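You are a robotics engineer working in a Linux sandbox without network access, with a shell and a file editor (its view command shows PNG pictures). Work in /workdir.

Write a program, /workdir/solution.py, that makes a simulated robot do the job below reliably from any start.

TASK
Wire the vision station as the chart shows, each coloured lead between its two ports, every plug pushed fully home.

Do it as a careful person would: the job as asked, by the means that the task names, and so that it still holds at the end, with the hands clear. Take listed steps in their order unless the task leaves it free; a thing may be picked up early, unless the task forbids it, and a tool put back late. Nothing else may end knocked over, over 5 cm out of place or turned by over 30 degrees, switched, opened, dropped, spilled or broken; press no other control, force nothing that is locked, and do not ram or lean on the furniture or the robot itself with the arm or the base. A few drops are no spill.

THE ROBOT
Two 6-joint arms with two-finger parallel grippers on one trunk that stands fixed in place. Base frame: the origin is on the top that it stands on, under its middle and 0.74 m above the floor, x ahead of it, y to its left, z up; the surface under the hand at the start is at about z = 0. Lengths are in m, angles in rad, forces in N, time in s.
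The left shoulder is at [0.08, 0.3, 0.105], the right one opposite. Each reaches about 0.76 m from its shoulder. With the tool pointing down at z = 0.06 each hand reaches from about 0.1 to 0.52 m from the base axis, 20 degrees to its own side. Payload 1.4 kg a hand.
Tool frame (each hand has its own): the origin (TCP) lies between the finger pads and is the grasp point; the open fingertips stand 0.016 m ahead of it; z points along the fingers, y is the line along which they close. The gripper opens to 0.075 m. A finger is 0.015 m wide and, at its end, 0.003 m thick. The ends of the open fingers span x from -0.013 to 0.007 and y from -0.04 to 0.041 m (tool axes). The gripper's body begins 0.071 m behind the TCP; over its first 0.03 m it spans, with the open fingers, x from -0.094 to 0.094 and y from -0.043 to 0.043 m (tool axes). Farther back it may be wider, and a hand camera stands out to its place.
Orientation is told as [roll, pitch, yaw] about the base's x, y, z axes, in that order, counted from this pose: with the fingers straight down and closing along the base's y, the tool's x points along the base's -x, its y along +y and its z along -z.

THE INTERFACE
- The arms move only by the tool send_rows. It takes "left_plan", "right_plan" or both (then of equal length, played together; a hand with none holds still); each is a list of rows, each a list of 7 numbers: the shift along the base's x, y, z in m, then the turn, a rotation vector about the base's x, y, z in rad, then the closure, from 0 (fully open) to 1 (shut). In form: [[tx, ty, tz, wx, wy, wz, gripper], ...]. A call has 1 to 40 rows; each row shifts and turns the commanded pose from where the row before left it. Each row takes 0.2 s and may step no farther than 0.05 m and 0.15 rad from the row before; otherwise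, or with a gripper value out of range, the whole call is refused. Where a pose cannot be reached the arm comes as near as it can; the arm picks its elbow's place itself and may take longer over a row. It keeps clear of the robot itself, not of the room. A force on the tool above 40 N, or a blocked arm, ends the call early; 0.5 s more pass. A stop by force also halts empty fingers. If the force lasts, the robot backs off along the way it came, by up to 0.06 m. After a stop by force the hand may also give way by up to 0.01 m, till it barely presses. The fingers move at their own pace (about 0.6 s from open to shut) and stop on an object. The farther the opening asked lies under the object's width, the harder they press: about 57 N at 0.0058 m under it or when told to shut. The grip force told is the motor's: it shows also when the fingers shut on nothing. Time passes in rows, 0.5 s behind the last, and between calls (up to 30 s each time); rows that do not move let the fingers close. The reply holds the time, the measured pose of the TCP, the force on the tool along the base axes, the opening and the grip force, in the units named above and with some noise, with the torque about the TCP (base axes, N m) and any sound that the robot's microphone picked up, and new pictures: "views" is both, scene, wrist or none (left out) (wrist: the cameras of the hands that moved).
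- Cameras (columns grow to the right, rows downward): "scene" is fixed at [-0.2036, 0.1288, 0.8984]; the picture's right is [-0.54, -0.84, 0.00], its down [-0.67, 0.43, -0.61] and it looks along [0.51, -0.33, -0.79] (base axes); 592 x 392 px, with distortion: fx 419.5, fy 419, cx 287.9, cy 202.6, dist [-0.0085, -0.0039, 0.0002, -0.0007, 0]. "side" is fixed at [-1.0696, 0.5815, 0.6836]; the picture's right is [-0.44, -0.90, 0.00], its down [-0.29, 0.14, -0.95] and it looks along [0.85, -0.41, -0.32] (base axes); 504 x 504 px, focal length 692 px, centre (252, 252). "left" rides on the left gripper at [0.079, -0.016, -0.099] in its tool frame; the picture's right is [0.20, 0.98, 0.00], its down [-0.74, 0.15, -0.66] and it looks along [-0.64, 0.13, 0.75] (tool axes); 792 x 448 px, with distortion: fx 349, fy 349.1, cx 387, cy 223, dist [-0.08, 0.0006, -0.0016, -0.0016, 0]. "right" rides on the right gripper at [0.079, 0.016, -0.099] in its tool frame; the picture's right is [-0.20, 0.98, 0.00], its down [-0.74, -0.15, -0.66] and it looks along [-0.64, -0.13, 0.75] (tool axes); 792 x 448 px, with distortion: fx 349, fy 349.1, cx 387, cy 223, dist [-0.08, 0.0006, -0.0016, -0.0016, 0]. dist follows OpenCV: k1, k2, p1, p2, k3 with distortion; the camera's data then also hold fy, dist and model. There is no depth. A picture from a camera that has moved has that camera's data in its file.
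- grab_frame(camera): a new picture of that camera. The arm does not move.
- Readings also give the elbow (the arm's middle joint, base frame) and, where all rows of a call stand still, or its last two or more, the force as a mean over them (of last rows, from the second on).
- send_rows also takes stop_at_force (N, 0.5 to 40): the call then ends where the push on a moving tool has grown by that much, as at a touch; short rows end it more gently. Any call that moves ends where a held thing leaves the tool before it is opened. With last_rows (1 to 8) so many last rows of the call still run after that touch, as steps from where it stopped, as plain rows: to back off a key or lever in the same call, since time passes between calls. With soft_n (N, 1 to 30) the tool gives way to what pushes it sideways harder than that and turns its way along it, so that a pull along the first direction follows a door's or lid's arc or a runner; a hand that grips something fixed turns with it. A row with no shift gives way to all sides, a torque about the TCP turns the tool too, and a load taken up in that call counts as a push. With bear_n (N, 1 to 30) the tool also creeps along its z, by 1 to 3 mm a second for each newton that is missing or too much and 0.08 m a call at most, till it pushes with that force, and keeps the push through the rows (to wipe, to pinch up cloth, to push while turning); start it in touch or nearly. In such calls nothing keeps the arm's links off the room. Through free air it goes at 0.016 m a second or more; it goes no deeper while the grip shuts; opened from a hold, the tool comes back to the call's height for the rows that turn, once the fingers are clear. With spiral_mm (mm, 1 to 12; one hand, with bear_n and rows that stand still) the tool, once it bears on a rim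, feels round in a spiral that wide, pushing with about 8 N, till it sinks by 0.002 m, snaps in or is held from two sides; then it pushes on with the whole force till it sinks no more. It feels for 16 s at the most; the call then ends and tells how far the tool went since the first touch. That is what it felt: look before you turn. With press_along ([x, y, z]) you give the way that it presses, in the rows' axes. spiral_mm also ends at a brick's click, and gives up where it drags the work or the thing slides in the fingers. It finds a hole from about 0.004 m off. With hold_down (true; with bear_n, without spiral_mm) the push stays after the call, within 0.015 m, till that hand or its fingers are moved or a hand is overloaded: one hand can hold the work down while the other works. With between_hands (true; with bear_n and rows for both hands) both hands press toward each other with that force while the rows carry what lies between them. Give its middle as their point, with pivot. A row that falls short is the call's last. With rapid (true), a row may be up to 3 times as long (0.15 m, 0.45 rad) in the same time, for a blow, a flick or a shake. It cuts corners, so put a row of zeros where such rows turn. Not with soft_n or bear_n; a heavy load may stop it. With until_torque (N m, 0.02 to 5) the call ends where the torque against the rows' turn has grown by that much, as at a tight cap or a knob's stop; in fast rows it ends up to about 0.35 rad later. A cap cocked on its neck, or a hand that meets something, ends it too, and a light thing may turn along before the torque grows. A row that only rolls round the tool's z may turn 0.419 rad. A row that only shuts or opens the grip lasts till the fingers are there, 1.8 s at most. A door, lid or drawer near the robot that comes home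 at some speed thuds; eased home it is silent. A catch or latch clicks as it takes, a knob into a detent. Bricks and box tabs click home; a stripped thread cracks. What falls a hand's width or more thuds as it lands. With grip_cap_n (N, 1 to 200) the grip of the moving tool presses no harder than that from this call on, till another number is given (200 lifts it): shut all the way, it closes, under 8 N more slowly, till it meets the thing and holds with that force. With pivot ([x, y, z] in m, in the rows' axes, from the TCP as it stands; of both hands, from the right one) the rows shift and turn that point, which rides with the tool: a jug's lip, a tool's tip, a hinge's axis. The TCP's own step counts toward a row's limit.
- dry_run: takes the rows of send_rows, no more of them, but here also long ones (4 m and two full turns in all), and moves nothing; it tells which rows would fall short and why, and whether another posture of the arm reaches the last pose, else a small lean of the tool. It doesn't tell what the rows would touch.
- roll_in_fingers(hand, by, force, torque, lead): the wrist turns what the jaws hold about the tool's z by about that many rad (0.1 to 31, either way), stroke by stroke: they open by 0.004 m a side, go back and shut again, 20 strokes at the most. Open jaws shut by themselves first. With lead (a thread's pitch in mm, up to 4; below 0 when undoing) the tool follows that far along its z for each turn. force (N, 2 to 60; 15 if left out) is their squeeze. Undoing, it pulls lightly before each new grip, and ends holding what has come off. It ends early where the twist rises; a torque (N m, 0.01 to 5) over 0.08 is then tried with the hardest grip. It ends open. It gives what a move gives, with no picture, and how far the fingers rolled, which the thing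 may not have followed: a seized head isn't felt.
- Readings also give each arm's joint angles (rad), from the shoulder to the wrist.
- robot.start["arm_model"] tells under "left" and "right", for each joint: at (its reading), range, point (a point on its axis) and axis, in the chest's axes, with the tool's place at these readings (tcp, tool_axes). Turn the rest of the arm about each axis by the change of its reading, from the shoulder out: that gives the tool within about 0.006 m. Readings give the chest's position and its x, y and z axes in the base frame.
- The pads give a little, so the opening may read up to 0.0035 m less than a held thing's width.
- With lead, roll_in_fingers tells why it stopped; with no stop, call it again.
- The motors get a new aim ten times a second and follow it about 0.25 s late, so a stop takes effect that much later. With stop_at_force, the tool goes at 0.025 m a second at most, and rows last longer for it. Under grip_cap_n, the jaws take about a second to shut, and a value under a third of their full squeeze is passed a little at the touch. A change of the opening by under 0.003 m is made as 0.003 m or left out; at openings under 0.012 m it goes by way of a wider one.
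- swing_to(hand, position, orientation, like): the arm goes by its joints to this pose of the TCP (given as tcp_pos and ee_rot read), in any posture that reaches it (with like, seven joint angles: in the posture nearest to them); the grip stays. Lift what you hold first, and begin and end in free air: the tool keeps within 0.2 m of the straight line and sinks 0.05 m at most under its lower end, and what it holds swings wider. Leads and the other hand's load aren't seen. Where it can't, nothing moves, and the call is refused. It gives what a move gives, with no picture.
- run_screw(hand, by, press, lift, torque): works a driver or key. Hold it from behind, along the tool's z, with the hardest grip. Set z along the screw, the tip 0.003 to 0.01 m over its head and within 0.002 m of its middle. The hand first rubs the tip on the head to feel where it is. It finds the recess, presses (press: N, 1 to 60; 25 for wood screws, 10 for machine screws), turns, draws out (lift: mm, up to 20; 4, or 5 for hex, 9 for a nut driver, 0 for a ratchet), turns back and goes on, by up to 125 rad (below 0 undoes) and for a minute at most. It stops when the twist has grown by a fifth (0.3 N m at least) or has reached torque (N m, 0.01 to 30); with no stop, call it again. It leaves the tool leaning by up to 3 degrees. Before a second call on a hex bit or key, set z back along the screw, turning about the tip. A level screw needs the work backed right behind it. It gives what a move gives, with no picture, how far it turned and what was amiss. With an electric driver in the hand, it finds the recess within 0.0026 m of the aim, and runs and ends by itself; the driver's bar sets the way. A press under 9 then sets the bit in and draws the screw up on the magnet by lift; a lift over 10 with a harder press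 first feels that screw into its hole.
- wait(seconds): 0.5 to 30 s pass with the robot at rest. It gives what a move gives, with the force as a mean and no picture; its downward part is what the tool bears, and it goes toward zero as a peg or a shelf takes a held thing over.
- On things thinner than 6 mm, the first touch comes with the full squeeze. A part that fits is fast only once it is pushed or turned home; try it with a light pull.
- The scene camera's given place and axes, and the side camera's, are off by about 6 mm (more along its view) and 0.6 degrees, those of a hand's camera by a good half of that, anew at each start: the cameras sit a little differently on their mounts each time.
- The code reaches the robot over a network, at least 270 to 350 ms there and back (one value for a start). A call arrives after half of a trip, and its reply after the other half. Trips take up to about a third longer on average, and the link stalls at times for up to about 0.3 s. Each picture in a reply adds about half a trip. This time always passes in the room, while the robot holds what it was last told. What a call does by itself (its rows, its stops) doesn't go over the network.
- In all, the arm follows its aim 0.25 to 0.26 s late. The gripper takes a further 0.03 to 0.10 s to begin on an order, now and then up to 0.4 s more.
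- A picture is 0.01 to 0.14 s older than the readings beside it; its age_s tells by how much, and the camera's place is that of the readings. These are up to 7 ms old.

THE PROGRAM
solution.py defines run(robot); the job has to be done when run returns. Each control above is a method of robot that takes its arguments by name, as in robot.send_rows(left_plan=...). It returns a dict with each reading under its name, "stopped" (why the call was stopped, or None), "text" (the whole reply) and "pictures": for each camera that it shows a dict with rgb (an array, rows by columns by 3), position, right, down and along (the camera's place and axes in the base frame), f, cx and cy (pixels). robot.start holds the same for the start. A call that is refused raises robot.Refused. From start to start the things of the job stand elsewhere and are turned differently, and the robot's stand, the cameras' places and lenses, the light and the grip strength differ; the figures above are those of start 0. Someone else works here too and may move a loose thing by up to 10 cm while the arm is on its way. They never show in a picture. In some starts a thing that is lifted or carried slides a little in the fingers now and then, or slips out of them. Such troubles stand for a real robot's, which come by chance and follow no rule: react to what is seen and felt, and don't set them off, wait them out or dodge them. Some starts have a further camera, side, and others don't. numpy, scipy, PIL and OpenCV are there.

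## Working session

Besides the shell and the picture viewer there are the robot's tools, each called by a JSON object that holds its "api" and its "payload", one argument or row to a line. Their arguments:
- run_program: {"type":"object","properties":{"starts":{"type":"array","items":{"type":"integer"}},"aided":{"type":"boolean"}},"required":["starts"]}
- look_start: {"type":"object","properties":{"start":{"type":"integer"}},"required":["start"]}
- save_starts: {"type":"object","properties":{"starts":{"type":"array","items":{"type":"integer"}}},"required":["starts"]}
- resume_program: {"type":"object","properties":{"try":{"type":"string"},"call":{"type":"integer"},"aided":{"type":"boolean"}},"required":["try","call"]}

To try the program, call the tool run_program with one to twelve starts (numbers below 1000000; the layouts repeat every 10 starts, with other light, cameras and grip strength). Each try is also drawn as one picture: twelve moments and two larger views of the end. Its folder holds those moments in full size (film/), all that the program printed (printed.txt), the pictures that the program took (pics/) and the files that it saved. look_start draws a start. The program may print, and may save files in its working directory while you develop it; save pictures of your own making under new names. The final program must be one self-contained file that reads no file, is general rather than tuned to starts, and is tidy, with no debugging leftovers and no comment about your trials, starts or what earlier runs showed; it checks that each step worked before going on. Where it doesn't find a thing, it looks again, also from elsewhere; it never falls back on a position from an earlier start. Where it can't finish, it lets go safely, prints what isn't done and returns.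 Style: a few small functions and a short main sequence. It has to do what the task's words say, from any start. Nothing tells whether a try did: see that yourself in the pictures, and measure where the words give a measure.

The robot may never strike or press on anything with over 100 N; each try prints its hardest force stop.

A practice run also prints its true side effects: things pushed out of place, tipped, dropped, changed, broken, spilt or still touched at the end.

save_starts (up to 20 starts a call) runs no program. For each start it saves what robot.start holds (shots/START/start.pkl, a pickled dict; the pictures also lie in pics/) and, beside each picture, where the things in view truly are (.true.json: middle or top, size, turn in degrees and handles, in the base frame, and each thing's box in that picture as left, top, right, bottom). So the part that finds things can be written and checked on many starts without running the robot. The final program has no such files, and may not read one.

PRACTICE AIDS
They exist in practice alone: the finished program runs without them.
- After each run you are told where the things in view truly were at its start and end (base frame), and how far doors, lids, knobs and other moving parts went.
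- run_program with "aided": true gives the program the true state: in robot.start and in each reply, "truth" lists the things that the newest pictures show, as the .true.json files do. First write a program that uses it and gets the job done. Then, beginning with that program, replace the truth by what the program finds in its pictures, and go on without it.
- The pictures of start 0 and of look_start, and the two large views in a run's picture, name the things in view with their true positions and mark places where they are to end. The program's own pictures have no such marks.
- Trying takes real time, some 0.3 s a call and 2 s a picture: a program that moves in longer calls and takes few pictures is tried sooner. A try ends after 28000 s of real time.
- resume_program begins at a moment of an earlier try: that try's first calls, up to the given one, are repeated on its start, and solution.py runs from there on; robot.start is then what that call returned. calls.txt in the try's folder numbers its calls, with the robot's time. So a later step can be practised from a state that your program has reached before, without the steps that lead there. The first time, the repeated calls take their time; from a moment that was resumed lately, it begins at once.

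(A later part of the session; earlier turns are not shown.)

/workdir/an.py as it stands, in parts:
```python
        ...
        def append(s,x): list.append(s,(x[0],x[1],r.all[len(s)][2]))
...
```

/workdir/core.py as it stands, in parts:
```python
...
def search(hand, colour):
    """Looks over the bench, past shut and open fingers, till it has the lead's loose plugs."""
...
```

{"api": "resume_program", "payload": {
  "try": "031_start26",
  "call": 548,
  "aided": true
}}

```text
start 26: the program ran to its end; ended at 1088 s after 282 calls; force stops 0; side effects: none; picture: runs/034_start26/film.png
truly, at the start (base frame, m): green lead middle [0.129, -0.108, 0.005]; green plug middle [0.235, -0.101, 0.008], turned -36.0 degrees; green plug middle [0.115, 0.006, 0.008], turned -36.0 degrees; red lead middle [-0.012, 0.105, 0.004]; red plug middle [0.095, 0.124, 0.008], turned -33.0 degrees; red plug middle [-0.039, 0.211, 0.008], turned -33.0 degrees; yellow lead middle [0.493, -0.385, 0.004]; yellow plug middle [0.493, -0.276, 0.008], turned -47.0 degrees; yellow plug middle [0.602, -0.392, 0.008], turned -47.0 degrees; blue lead middle [0.204, -0.158, 0.004]; blue plug middle [0.193, -0.05, 0.008], turned -40.0 degrees; blue plug middle [0.314, -0.154, 0.008], turned -42.0 degrees; wiring chart middle [0.547, 0.082, 0.191], turned -46.0 degrees
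truly, at the end (base frame, m): green lead middle [0.21, -0.062, 0.032]; green plug middle [0.316, -0.057, 0.042], turned -44.0 degrees; green plug middle [0.214, 0.045, 0.042], turned -45.0 degrees; red lead middle [0.177, -0.017, 0.036]; red plug middle [0.29, -0.034, 0.042], turned -45.0 degrees; red plug middle [0.16, 0.096, 0.042], turned -45.0 degrees; yellow lead middle [0.38, -0.217, 0.031]; yellow plug middle [0.363, -0.106, 0.042], turned -45.0 degrees; yellow plug middle [0.493, -0.236, 0.042], turned -45.0 degrees; blue lead middle [0.334, -0.184, 0.028]; blue plug middle [0.338, -0.082, 0.042], turned -46.0 degrees; blue plug middle [0.439, -0.183, 0.042], turned -45.0 degrees; wiring chart middle [0.547, 0.082, 0.191], turned -46.0 degrees
['gap -0.0005558611990916784'] troubles 17 cpu 9
```

```bash
cd /workdir; grep '!!' $(ls -d runs/*_start26 | tail -1)/log.txt | cut -c1-260
```

```text
[24] !! LAN 17:  d0.128 F-19,-0 | 20:  d0.148 F-25,-1 | 23:  d0.148 F-18,-6 | 26:  d0.148 F-22,-2 | 29:  d0.148 F-14,-9 | 32:  d0.148 F-17,-10 depth 1.1
[36] !! LAN 17:  d0.128 F-20,-2 | 20:  d0.148 F-22,-3 | 23:  d0.148 F-19,-2 | 26:  d0.148 F-19,-3 | 29:  d0.148 F-13,-12 depth 1.3
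[47] !! gap -0.0006421083076266673
[71] !! CAMERA 17:  d0.118 F-22,0 | 20:  d0.138 F-25,2 | 23:  d0.148 F-25,3 | 26:  d0.148 F-24,0 | 29:  d0.148 F-24,0 | 32:  d0.148 F-20,-6 depth -0.2
[83] !! CAMERA 17:  d0.118 F-17,-0 | 20:  d0.137 F-22,-0 | 23:  d0.148 F-23,-1 | 26:  d0.148 F-22,-2 | 29:  d0.148 F-21,-4 depth 0.4
[94] !! gap -0.0003221494659538711
[118] !! USB 17:  d0.130 F-19,-1 | 20:  d0.147 F-23,-0 | 23:  d0.148 F-18,-0 | 26:  d0.148 F-17,-6 | 29:  d0.148 F-14,-10 | 32:  d0.148 F-11,-13 depth 0.7
[130] !! USB 17:  d0.130 F-19,-3 | 20:  d0.147 F-21,-4 | 23:  d0.148 F-17,-5 | 26:  d0.148 F-19,-7 | 29:  d0.148 F-13,-10 depth 1.8
[141] !! gap -0.00035500171221701055
[165] !! OUT 2 17:  d0.128 F-20,-2 | 20:  d0.147 F-21,-1 | 23:  d0.148 F-19,-1 | 26:  d0.148 F-18,-4 | 29:  d0.148 F-13,-11 | 32:  d0.148 F-10,-12 depth -0.2
[177] !! OUT 2 17:  d0.127 F-18,-1 | 20:  d0.147 F-22,-0 | 23:  d0.148 F-20,-1 | 26:  d0.148 F-16,-5 | 29:  d0.148 F-13,-9 depth 0.0
[188] !! gap -0.0005461723627956568
[212] !! LIGHT 17:  d0.121 F-19,0 | 20:  d0.141 F-22,-0 | 23:  d0.148 F-23,-1 | 26:  d0.148 F-23,-2 | 29:  d0.148 F-21,-7 | 32:  d0.148 F-16,-8 depth -0.6
[224] !! LIGHT 17:  d0.121 F-20,-1 | 20:  d0.141 F-22,-0 | 23:  d0.148 F-22,-3 | 26:  d0.148 F-24,-2 | 29:  d0.148 F-22,-2 depth -0.5
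[235] !! gap -0.0005199863771908805
[259] !! IN 1 17:  d0.123 F-20,-0 | 20:  d0.144 F-23,-3 | 23:  d0.148 F-19,-4 | 26:  d0.148 F-17,-7 | 29:  d0.148 F-17,-9 | 32:  d0.148 F-17,-13 depth 0.3
[271] !! IN 1 17:  d0.123 F-17,0 | 20:  d0.144 F-23,0 | 23:  d0.148 F-21,-1 | 26:  d0.148 F-19,-4 | 29:  d0.148 F-17,-7 depth 0.5
[282] !! gap -0.0005558611990916784
```

```bash
cd /workdir; python - <<'E'
import glob,re
for d in sorted(glob.glob('runs/019_start*')+glob.glob('runs/02[0-2]_start*')+glob.glob('runs/031_start*')):
    out=[];cur=[]
    for l in open(d+'/log.txt'):
        m=re.search(r'cmd \((\S+) .*at \((\S+) .*?(snap)?$',l.strip())
        if m: cur.append((float(m.group(1)),float(m.group(2)),bool(m.group(3))))
        m=re.search(r'PUSH (.*?) (True|False) aimed \((\S+)',l)
        if m:
            if m.group(2)=='True' and float(m.group(3))<-4:
                s=[f for f,_,sn in cur if sn]
                if s: out.append('%s:%d'%(m.group(1)[:3],s[0]))
                else:
                    e=max(x for _,x,_ in cur[-3:]); out.append('%s:%d*'%(m.group(1)[:3],[f for f,x,_ in cur if x>e-0.9][0]))
            cur=[]
    if out: print(d[5:].ljust(12),*sorted(out))
E
```

```text
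019_start1   BEA:17 CAM:16 IN :20 LAN:17 LIG:19 OUT:18 SEN:19 USB:17
019_start2   BEA:17 CAM:20* IN :20 LAN:17 LIG:17 OUT:20 SEN:13 USB:16
019_start4   BEA:17 CAM:15 IN :17 LAN:17 LIG:17 OUT:15 SEN:15 USB:17
019_start8   BEA:19 CAM:19 IN :13 LAN:17 LIG:16 OUT:18 SEN:19 USB:18
020_start0   BEA:17 CAM:19 IN :20 LAN:17 LIG:16 OUT:19 SEN:19 USB:17
020_start3   BEA:18 CAM:17 IN :21 LAN:17 LIG:16 OUT:17 SEN:19 USB:17*
020_start5   BEA:20* CAM:17 IN :19 LAN:14* LIG:20 OUT:16 SEN:15 USB:17
020_start6   BEA:18 CAM:16 LAN:21*
020_start7   BEA:17 CAM:19* IN :18 LAN:16 LIG:20 OUT:19 SEN:19 USB:17
021_start14  BEA:20 CAM:16 IN :19 LAN:20 LIG:17 OUT:17 SEN:17 USB:19*
021_start15  BEA:18 CAM:16 IN :17 LAN:14 LIG:14 OUT:15 SEN:18 USB:14
021_start16  BEA:16 CAM:16 IN :17 LAN:17 SEN:20 USB:20
021_start17  BEA:18 CAM:20 IN :17 LAN:14 LIG:17 OUT:18 SEN:19 USB:17
021_start19  BEA:19 CAM:17 IN :18 LAN:17 LIG:15 OUT:16 SEN:15 USB:16
021_start6   BEA:17 CAM:15 IN :22 LAN:0 SEN:18 USB:17
022_start1   BEA:17 CAM:14 IN :19 LAN:20 LIG:15 OUT:13 SEN:16 USB:19*
022_start4   BEA:17 CAM:17 IN :17 LAN:14 LIG:18 OUT:17 SEN:14 USB:15
022_start5   BEA:20 CAM:13 IN :20 LAN:14 LIG:20 OUT:16 SEN:15 USB:17
022_start6   BEA:19 CAM:14 IN :21 LAN:21* LIG:21 OUT:17 SEN:15 USB:14
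022_start7   BEA:20 CAM:19 IN :16 LAN:17 LIG:19 OUT:19 SEN:19 USB:17*
022_start9   BEA:19 CAM:16 IN :19 LAN:14 LIG:15 OUT:15 SEN:13 USB:20*
031_start21  BEA:15 CAM:17 IN :16 LAN:14 LIG:19 OUT:16 SEN:16 USB:20
031_start22  BEA:17 CAM:17 IN :16 LAN:16 LIG:20 OUT:15 SEN:15 USB:18
031_start23  BEA:16 CAM:17 IN :18 LAN:17 LIG:15 OUT:19 SEN:17 USB:19
031_start25  BEA:20 CAM:14 IN :17 LAN:17 LIG:17 OUT:16 SEN:16 USB:17
031_start26  BEA:15 CAM:14 IN :19 LAN:17 LIG:19 OUT:17 SEN:16 USB:17
031_start27  BEA:13 CAM:17 IN :17 LAN:18 LIG:16 OUT:19 SEN:15 USB:17
031_start28  BEA:20 CAM:17 IN :15 LAN:17 LIG:19 OUT:17 SEN:15 USB:15
031_start36  BEA:14 CAM:17 IN :17 LAN:18* LIG:13 SEN:15 USB:17
```

```bash
cd /workdir && wc -l core.py && sed -n 1,420p core.py
```

```text
1270 core.py
"""Wires the vision station with the right arm, guided by its hand camera."""
import contextlib
import itertools

import cv2
import numpy as np

CHART = {"green": ("CAMERA", "LAN"), "blue": ("USB", "BEACON"),
         "red": ("LIGHT", "OUT 2"), "yellow": ("IN 1", "SENSOR")}

# Station frame: origin on the bench under the middle of the controller's front,
# x along the row, y into the fronts, z up.
PORT_Z = 0.042
PORTS = {"LIGHT": (-0.2358, "round"), "CAMERA": (-0.160, "lan"), "OUT 1": (-0.085, "round"),
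         "OUT 2": (-0.051, "round"), "LAN": (-0.017, "lan"), "USB": (0.017, "usb"),
         "IN 1": (0.051, "round"), "IN 2": (0.085, "round"), "BEACON": (0.160, "usb"),
         "SENSOR": (0.2358, "round")}
MOUTHS = {"round": (0.0066, 0.0066), "lan": (0.0132, 0.009), "usb": (0.0132, 0.0056)}
NOSES = {"round": 0.009, "lan": 0.012, "usb": 0.008}
LED = (0.0951, 0.0379)
PRINT_SPOTS = ([(x, 0.021) for x in np.linspace(-0.085, 0.085, 11)]
               + [(x, 0.038) for x in np.linspace(-0.075, 0.015, 6)]
               + [(x + d, 0.021) for x in (-0.2358, -0.16, 0.16, 0.2358) for d in (-0.013, 0, 0.013)])
TEXEL = 0.0004
HUES = {"red": (2, 18), "green": (130, 25), "blue": (225, 18), "yellow": (49, 12)}

JOINTS = [0, 1, 3, 4, 5, 6]
STIFFNESS = np.array([80, 80, 80, 10, 10, 10.0])
PLAY = np.array([0.0055, 0.012, 0.010, 0.011, 0.0105, 0.0075])
FLEX = np.array([0.08, 0.05, 0.05, 0.027, 0.027, 0.027])
FINGERTIPS = np.array([[0.007, -0.0392, 0.016], [0.007, 0.0408, 0.016]])
TIP_PIXELS = [(288, 187), (488, 153)]
TIP_SHAPES = [[(-2, 0), (2.5, 0), (8, 10), (12.4, 20), (-15.6, 20)],
              [(-2, 0), (2, 0), (20.3, 20), (-5, 20), (-5.2, 4)]]

# Boxes in the station frame (x from, to, y from, to, top): the units, their rail, the chart.
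BOXES = [(-0.266, -0.206, 0, 0.07, 0.085), (-0.19, -0.13, 0, 0.07, 0.075),
         (-0.18, -0.14, 0.012, 0.055, 0.125), (-0.11, 0.11, 0, 0.07, 0.1),
         (0.13, 0.19, 0, 0.07, 0.075), (0.136, 0.184, 0.01, 0.06, 0.175),
         (0.206, 0.266, 0, 0.07, 0.075), (0.21, 0.262, 0.02, 0.05, 0.12),
         (-0.285, 0.285, 0.015, 0.055, 0.008), (-0.24, 0.36, 0.11, 0.4, 0.39)]
# Posts in the base frame (x, y, radius, top): the camera mast and the feet of both arms.
POSTS = np.array([(0, 0, 0.048, 0.04), (0, 0, 0.03, 0.09), (-0.01, 0, 0.018, 0.2),
                  (0.06, -0.3, 0.05, 0.12), (0.06, 0.3, 0.09, 0.4)])
# Balls in the tool frame (x, y, z, radius): a finger, from its pad; the gripper, camera and wrist.
FINGER = np.vstack([np.linspace((-0.012, 0.003, 0.004, 0.003), (-0.058, 0.004, -0.058, 0.003), 14),
                    [(0.004, 0.002, 0.013, 0.003), (0.004, 0.008, -0.015, 0.004), (0, 0.014, -0.04, 0.006),
                     (0, 0.02, -0.062, 0.007), (-0.035, 0.018, -0.064, 0.008), (-0.091, 0.004, -0.074, 0.004)]])
GRIPPER = np.array([(x, y, -0.085, 0.012) for x in (-0.01, -0.045, -0.08) for y in (-0.036, 0.036)]
                   + [(0.08, 0.016, -0.101, 0.025), (0.03, 0.01, -0.12, 0.015),
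                      (-0.044, 0, -0.13, 0.032), (-0.11, 0, -0.175, 0.045)])


class Trouble(Exception):
    """A step did not work."""


# ---------------------------------------------------------------- geometry

def pose(shift=(0, 0, 0), turn=(0, 0, 0)):
    T = np.eye(4)
    T[:3, :3] = cv2.Rodrigues(np.array(turn, float))[0]
    T[:3, 3] = shift
    return T


def turn_of(R):
    w = np.array([R[2, 1] - R[1, 2], R[0, 2] - R[2, 0], R[1, 0] - R[0, 1]]) / 2
    return w if R.trace() > 2.9999 else cv2.Rodrigues(np.array(R))[0].ravel()


def step_between(A, B):
    """Shift and rotation vector, in base axes, that take pose A to pose B."""
    return np.r_[B[:3, 3] - A[:3, 3], turn_of(B[:3, :3] @ A[:3, :3].T)]


def stepped(A, step):
    T = pose(turn=step[3:]) @ A
    T[:3, 3] = A[:3, 3] + step[:3]
    return T


def raised(T, height):
    """The tool pose lifted within the plane of its fingers."""
    return pose(height * ((0, 0, 1) - T[2, 1] * T[:3, 1])) @ T


def distance(A, B):
    return np.linalg.norm(A[:3, 3] - B[:3, 3])


def apply(T, points):
    return np.asarray(points) @ T[:3, :3].T + T[:3, 3]


inv = np.linalg.inv
DOWN = np.diag([-1.0, 1, -1, 1])
MOUNT = pose((0.079, 0.0165, -0.0995), (-0.5161, -0.6316, 1.689))


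def hand_pose(position, yaw, tilt):
    """Tool pose whose fingers lean by tilt from straight down toward yaw."""
    return pose(position, (0, 0, yaw)) @ pose(turn=(0, -tilt, 0)) @ DOWN


def robust_fit(residual, x0, prior, rounds=4, start=None):
    """Gauss-Newton with a Cauchy loss and a Gaussian prior; returns estimate and covariance."""
    x, information = x0.copy() if start is None else start.copy(), inv(prior)
    for k in range(rounds):
        r = residual(x)
        J = np.array([residual(x + d) - r for d in 1e-5 * np.eye(len(x))]).T / 1e-5
        JW = J.T / (1 + (r / max(2.0, np.median(np.abs(r)) * 2)) ** 2)
        covariance = inv(JW @ J + information)
        x -= covariance @ (JW @ r + information @ (x - x0))
    return x, covariance


# ---------------------------------------------------------------- arm

class Arm:
    """The right arm: kinematics, and moves that make up for the joints' friction."""

    def __init__(self, robot):
        self.robot = robot
        model, chest = robot.start["arm_model"]["right"], robot.start["chest position"]
        self.q0, self.limits, self.points, axes = (
            np.array(model[key])[JOINTS] for key in ("at", "range", "point", "axis"))
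        self.points += chest
        self.axes = axes / np.linalg.norm(axes, axis=1)[:, None]
        self.tool0 = pose(np.add(model["tcp"], chest),
                          cv2.Rodrigues(np.array(model["tool_axes"]).T)[0].ravel())
        self.q, self.command, self.bias = self.q0, None, np.zeros(6)
        self.grip, self.heard = 0.0, ""
        self.read(robot.start)

    def chain(self, q):
        """Tool pose, and a point and the direction of each joint's axis."""
        T, points, axes = np.eye(4), [], []
        for point, axis, angle in zip(self.points, self.axes, q - self.q0):
            points.append(apply(T, point))
            axes.append(T[:3, :3] @ axis)
            link = pose(turn=axis * angle)
            link[:3, 3] = point - link[:3, :3] @ point
            T = T @ link
        return T @ self.tool0, np.array(points), np.array(axes)

    def fk(self, q):
        return self.chain(q)[0]

    def jacobian(self, q):
        T, points, axes = self.chain(q)
        return T, np.vstack([np.cross(axes, T[:3, 3] - points).T, axes.T])

    def ik(self, target, q, margin=0.08):
        """Joint angles nearest to the target pose, and by how much they miss it."""
        weight = np.array([1, 1, 1, 0.2, 0.2, 0.2])
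        for _ in range(40):
            T, J = self.jacobian(q)
            miss, J = step_between(T, target) * weight, J * weight[:, None]
            if miss @ miss < 1e-12:
                break
            d = np.linalg.solve(J.T @ J + 1e-5 * np.eye(6), J.T @ miss)
            q = np.clip(q + d * min(1, 0.4 / np.abs(d).max()),
                        self.limits[:, 0] + margin, self.limits[:, 1] - margin)
        return q, np.linalg.norm(miss)

    def read(self, reply):
        """Takes the readings; the links trail the motors by a share of the motors' lag."""
        roll, pitch, yaw = reply["right_ee_rot"]
        T = hand_pose(reply["right_tcp_pos"], yaw, -pitch) @ pose(turn=(-roll, 0, 0))
        self.motors = self.ik(T, np.array(reply["right_joint angles"])[JOINTS], -0.1)[0]
        self.command = self.motors if self.command is None else self.command
        self.q, self.width = self.motors - FLEX * (self.command - self.motors), reply["right_width"]
        self.force = np.linalg.norm(reply["right_wrist_force"])
        self.heard += reply.get("heard", "")

    def rows(self, commands):
        rows = []
        for a, b in zip([self.command] + commands, commands):
            step = step_between(self.fk(a), self.fk(b))
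            n = 1 + int(max(np.linalg.norm(step[:3]) / 0.04, np.linalg.norm(step[3:]) / 0.125))
            poses = [self.fk(q) for q in np.linspace(a, b, n + 1)]
            rows += [[*map(float, step_between(A, B)), self.grip] for A, B in zip(poses, poses[1:])]
        return rows

    def leading(self, path):
        """Commands that lead the joints by their dead bands, and the way each joint last moves."""
        commands, last, moving = [], self.q, np.zeros(6)
        for q in path:
            way = np.sign(q - last) * (np.abs(q - last) > 0.0007)
            moving, last = np.where(way != 0, (way, q), (moving, last))
            commands.append(q + self.bias + PLAY * moving)
        return commands, moving

    def can_follow(self, path):
        """Whether the robot's own check lets the arm through these joint angles."""
        rows = self.rows(self.leading(path)[0][::-2][::-1])[:40]
        return "fall short" not in self.robot.dry_run(right_plan=rows)["text"]

    def send(self, commands):
        """Plays commanded joint angles, one a row."""
        rows = self.rows(commands)
        for k in range(0, len(rows), 40):
            reply = self.robot.send_rows(right_plan=rows[k:k + 40])
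            if reply["stopped"] or "out of reach" in reply["text"]:
                self.command, self.bias = None, np.zeros(6)
                self.read(self.robot.wait(seconds=1.5))
                raise Trouble(reply["stopped"] or "a pose was out of reach")
        self.command = commands[-1]
        self.read(reply)

    def follow(self, path, free=True):
        """Runs through joint angles; in free air it learns from the miss."""
        commands, moving = self.leading(path)
        self.send(commands + commands[-1:])
        if distance(self.fk(path[-1]), self.fk(self.q)) > 0.018:
            self.bias = np.zeros(6)
            self.send([self.q] * 2)
            raise Trouble("the hand was held back")
        if free:
            miss = np.clip(path[-1] - self.q, -0.02, 0.02) * (moving != 0)
            self.bias = np.clip(self.bias + miss / 2, -0.02, 0.02)

    def lean(self, q, point, force):
        """Holds the joints at q while the tool bears on a point with this force.

        The wrist's share is capped, for the robot lets go with a jerk when a command leads it too far.
        """
        T, J = self.jacobian(q)
        torque = J.T @ np.r_[force, np.cross(point - T[:3, 3], force)]
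        lead = (1 + FLEX) * torque / STIFFNESS
        for _ in range(8):
            lead[3:] *= min(1, 0.148 / distance(self.fk(q + self.bias + lead), self.fk(self.motors)))
        self.send([q + self.bias + lead])

    def set_width(self, width, rows=0):
        self.grip = float(np.clip(1 - width / 0.075, 0, 1))
        if rows:
            self.send([self.command] * rows)


# ---------------------------------------------------------------- pictures

class View:
    """A hand camera picture with its lens and its pose in the base frame."""

    def __init__(self, picture, T):
        self.rgb, self.T = picture["rgb"].astype(np.float32), T
        self.grey = self.rgb.mean(2)
        self.hue, self.saturation, _ = cv2.split(
            cv2.cvtColor(cv2.GaussianBlur(self.rgb, (0, 0), 0.6), cv2.COLOR_RGB2HSV))
        self.K = np.array([[picture["f"], 0, picture["cx"]],
                           [0, picture.get("fy", picture["f"]), picture["cy"]], [0, 0, 1.0]])
        self.dist = np.array(picture.get("dist", np.zeros(5)), float)

    def project(self, points, T=None):
        p = apply(inv(self.T if T is None else T), points)
        x, y = (p[..., k] / np.maximum(p[..., 2], 0.005) for k in (0, 1))
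        k1, k2, p1, p2, k3 = self.dist
        r2 = np.minimum(x * x + y * y, 3.5)
        radial = 1 + r2 * (k1 + r2 * (k2 + r2 * k3))
        u = x * radial + 2 * p1 * x * y + p2 * (r2 + 2 * x * x)
        v = y * radial + 2 * p2 * x * y + p1 * (r2 + 2 * y * y)
        return np.stack([u, v], -1) * self.K.diagonal()[:2] + self.K[:2, 2]

    def on_level(self, pixels, z):
        """Where the pixels' rays meet the level z, and how deep that is in the view."""
        flat = cv2.undistortPointsIter(np.reshape(pixels, (-1, 1, 2)).astype(float), self.K,
                                       self.dist, None, None, (3, 20, 1e-6)).reshape(-1, 2)
        rays = np.c_[flat, np.ones(len(flat))] @ self.T[:3, :3].T
        depth = (z - self.T[2, 3]) / np.minimum(rays[:, 2], -1e-3)
        return self.T[:3, 3] + rays * depth[:, None], depth

    def holds(self, pixels, margin=3):
        size = np.array(self.grey.shape[::-1])
        return ((pixels > margin) & (pixels < size - 1 - margin)).all(-1)


def sample(image, pixels):
    pixels = pixels.astype(np.float32)
    return cv2.remap(image, pixels[..., 0], pixels[..., 1], cv2.INTER_LINEAR,
                     borderMode=cv2.BORDER_REPLICATE)


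def best_match(image, template):
    """Sub-pixel offset of the template from the image's middle, and its correlation."""
    score = cv2.matchTemplate(image, template, cv2.TM_CCOEFF_NORMED)
    _, best, _, (x, y) = cv2.minMaxLoc(score)
    if not (0 < x < score.shape[1] - 1 and 0 < y < score.shape[0] - 1):
        return np.zeros(2), 0.0
    fine = [(a - c) / (2 * (a - 2 * b + c) - 1e-9)
            for a, b, c in (score[y, x - 1:x + 2], score[y - 1:y + 2, x])]
    return np.add((x, y), fine) - (np.array(score.shape[::-1]) - 1) / 2, best


def spot_template(width, height, round_):
    """A dark port, or lamp, on a plain front."""
    nx, ny = int((width / 2 + 0.004) / TEXEL), int((height / 2 + 0.004) / TEXEL)
    y, x = np.abs(np.mgrid[-ny:ny + 1, -nx:nx + 1]) * TEXEL
    outside = np.hypot(x, y) - width / 2 if round_ else np.maximum(x - width / 2, y - height / 2)
    return cv2.GaussianBlur(np.clip(outside / TEXEL + 0.5, 0, 1).astype(np.float32), (0, 0), 1.3)


def find_fingertip(view, pixel, shape):
    template = np.ones((8 * 27, 8 * 45), np.float32)
    corners = (np.array(shape) + (22, 6) + 0.5) * 8
    corners[corners[:, 1] > 200, 1] += 4
    cv2.fillPoly(template, [corners.round().astype(np.int32)], 0)
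    template = cv2.GaussianBlur(cv2.resize(template, (45, 27), interpolation=cv2.INTER_AREA), (0, 0), 0.8)
    x, y = pixel
    offset, score = best_match(view.rgb[y - 36:y + 51, x - 52:x + 53].max(2), template)
    return pixel + offset, score


def dark_spots(view):
    """Pixels that are darker than a whole ring around them, darkest first."""
    level = np.log(cv2.GaussianBlur(view.grey, (0, 0), 1.2) + 10)
    depth = np.zeros_like(level)
    for radius in (7, 11):
        ring = np.zeros((2 * radius + 1,) * 2, np.uint8)
        cv2.circle(ring, (radius, radius), radius, 1)
        depth = np.maximum(depth, cv2.erode(level, ring) - level)
    depth = cv2.GaussianBlur(depth, (0, 0), 1.5)
    rows, columns = np.nonzero((depth == cv2.dilate(depth, np.ones((13, 13)))) & (depth > 0.08))
    return np.c_[columns, rows][np.argsort(-depth[rows, columns])[:45]].astype(float)


def find_port_row(view):
    """Station pose that explains most dark spots as ports, with those ports and spots."""
    pixels = dark_spots(view)
    if len(pixels) < 6:
        return None
    places = view.on_level(pixels, PORT_Z)[0] @ [1, 1j, 0]
    camera = view.T[:3, 3] @ [1, 1j, 0]
    xs = np.array([x for x, _ in PORTS.values()])
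    best, found = 4.5, None
    for a, b in itertools.permutations(places, 2):
        for xa, xb in itertools.combinations(xs, 2):
            along = (b - a) / (xb - xa)
            if abs(abs(along) - 1) > 0.2 or ((camera - a) / along).imag > 0:
                continue
            gaps = np.abs((a + (xs - xa) * along)[:, None] - places)
            slack = 0.003 + 0.35 * np.abs((xs - xa) * (xs - xb))
            fits = gaps.min(1) < slack
            score = np.sum(fits * (1 - gaps.min(1) / 0.02))
            if score > best:
                middle = a - xa * along
                best, found = score, ((middle.real, middle.imag, np.angle(along)),
                                      xs[fits], pixels[gaps.argmin(1)[fits]])
    return found


class Tracker:
    """Kalman filter for the station's pose and for the errors of arm and camera.

    State: station x, y, yaw; camera mount (6); fixed joint errors (6); joint errors
    that change with the posture (6); scale error of the learnt print.
    """

    SPREAD = np.r_[0.05, 0.05, 0.2, [0.003] * 3, [0.006] * 3, 0.01, 0.025, 0.025, [0.04] * 3,
                   [0.004] * 3, [0.008] * 3, 0.01]

    def __init__(self, arm):
        self.arm, self.q = arm, arm.q
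        self.x, self.P = np.zeros(22), np.diag(self.SPREAD ** 2)
        self.marks, self.seen = [], 0

    def station(self, x=None):
        x = self.x if x is None else x
        return pose((x[0], x[1], 0), (0, 0, x[2]))

    def joint_error(self, q):
        return self.x[9:15] + self.x[15:21] * self.memory(q)

    def memory(self, q):
        return np.exp(-np.linalg.norm(q - self.q) / 0.5 - 0.005)

    def tool(self):
        return self.arm.fk(self.arm.q + self.joint_error(self.arm.q))

    def mount(self, x):
        return MOUNT @ pose(x[3:6], x[6:9])

    def camera(self, x):
        return self.arm.fk(self.q + x[9:15] + x[15:21]) @ self.mount(x)

    def on_front(self, spots, x):
        """Base frame points of (along, above the ports, is learnt print) on the fronts."""
        along, up, learnt = np.moveaxis(np.asarray(spots, float), -1, 0)
        return apply(self.station(x),
                     np.stack([along, 0 * up, PORT_Z + up * (1 + learnt * x[21])], -1))

    def front_pixels(self, view, spot, nx, ny):
        rows, columns = np.mgrid[-ny:ny + 1, -nx:nx + 1] * TEXEL
        return view.project(self.on_front(spot + np.stack([columns, rows, 0 * rows], -1), self.x))

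    def look(self):
        """Takes a picture and corrects the state by the marks that it shows."""
        reply = self.arm.robot.grab_frame(camera="right")
        self.arm.heard += reply.get("heard", "")
        keep = np.ones(22)
        keep[15:21] = self.memory(self.arm.q)
        self.q, self.x = self.arm.q, self.x * keep
        fresh = (1 - keep ** 2 + 0.15 * (keep < 1)) * self.SPREAD ** 2
        self.P = self.P * np.outer(keep, keep) + np.diag(fresh)
        view = View(reply["pictures"]["right"], self.camera(self.x))
        self.match(view)
        return view

    def match(self, view):
        x0, self.seen = self.x, 0
        for reach in (0.011, 0.003):
            spots, pixels = self.find_marks(view, reach)
            if len(spots) < 3:
                self.x = x0
                break
            self.x, P = robust_fit(self.mark_residual(view, spots, pixels, 0.35), x0, self.P,
                                   start=self.x)
            view.T = self.camera(self.x)
        else:
```

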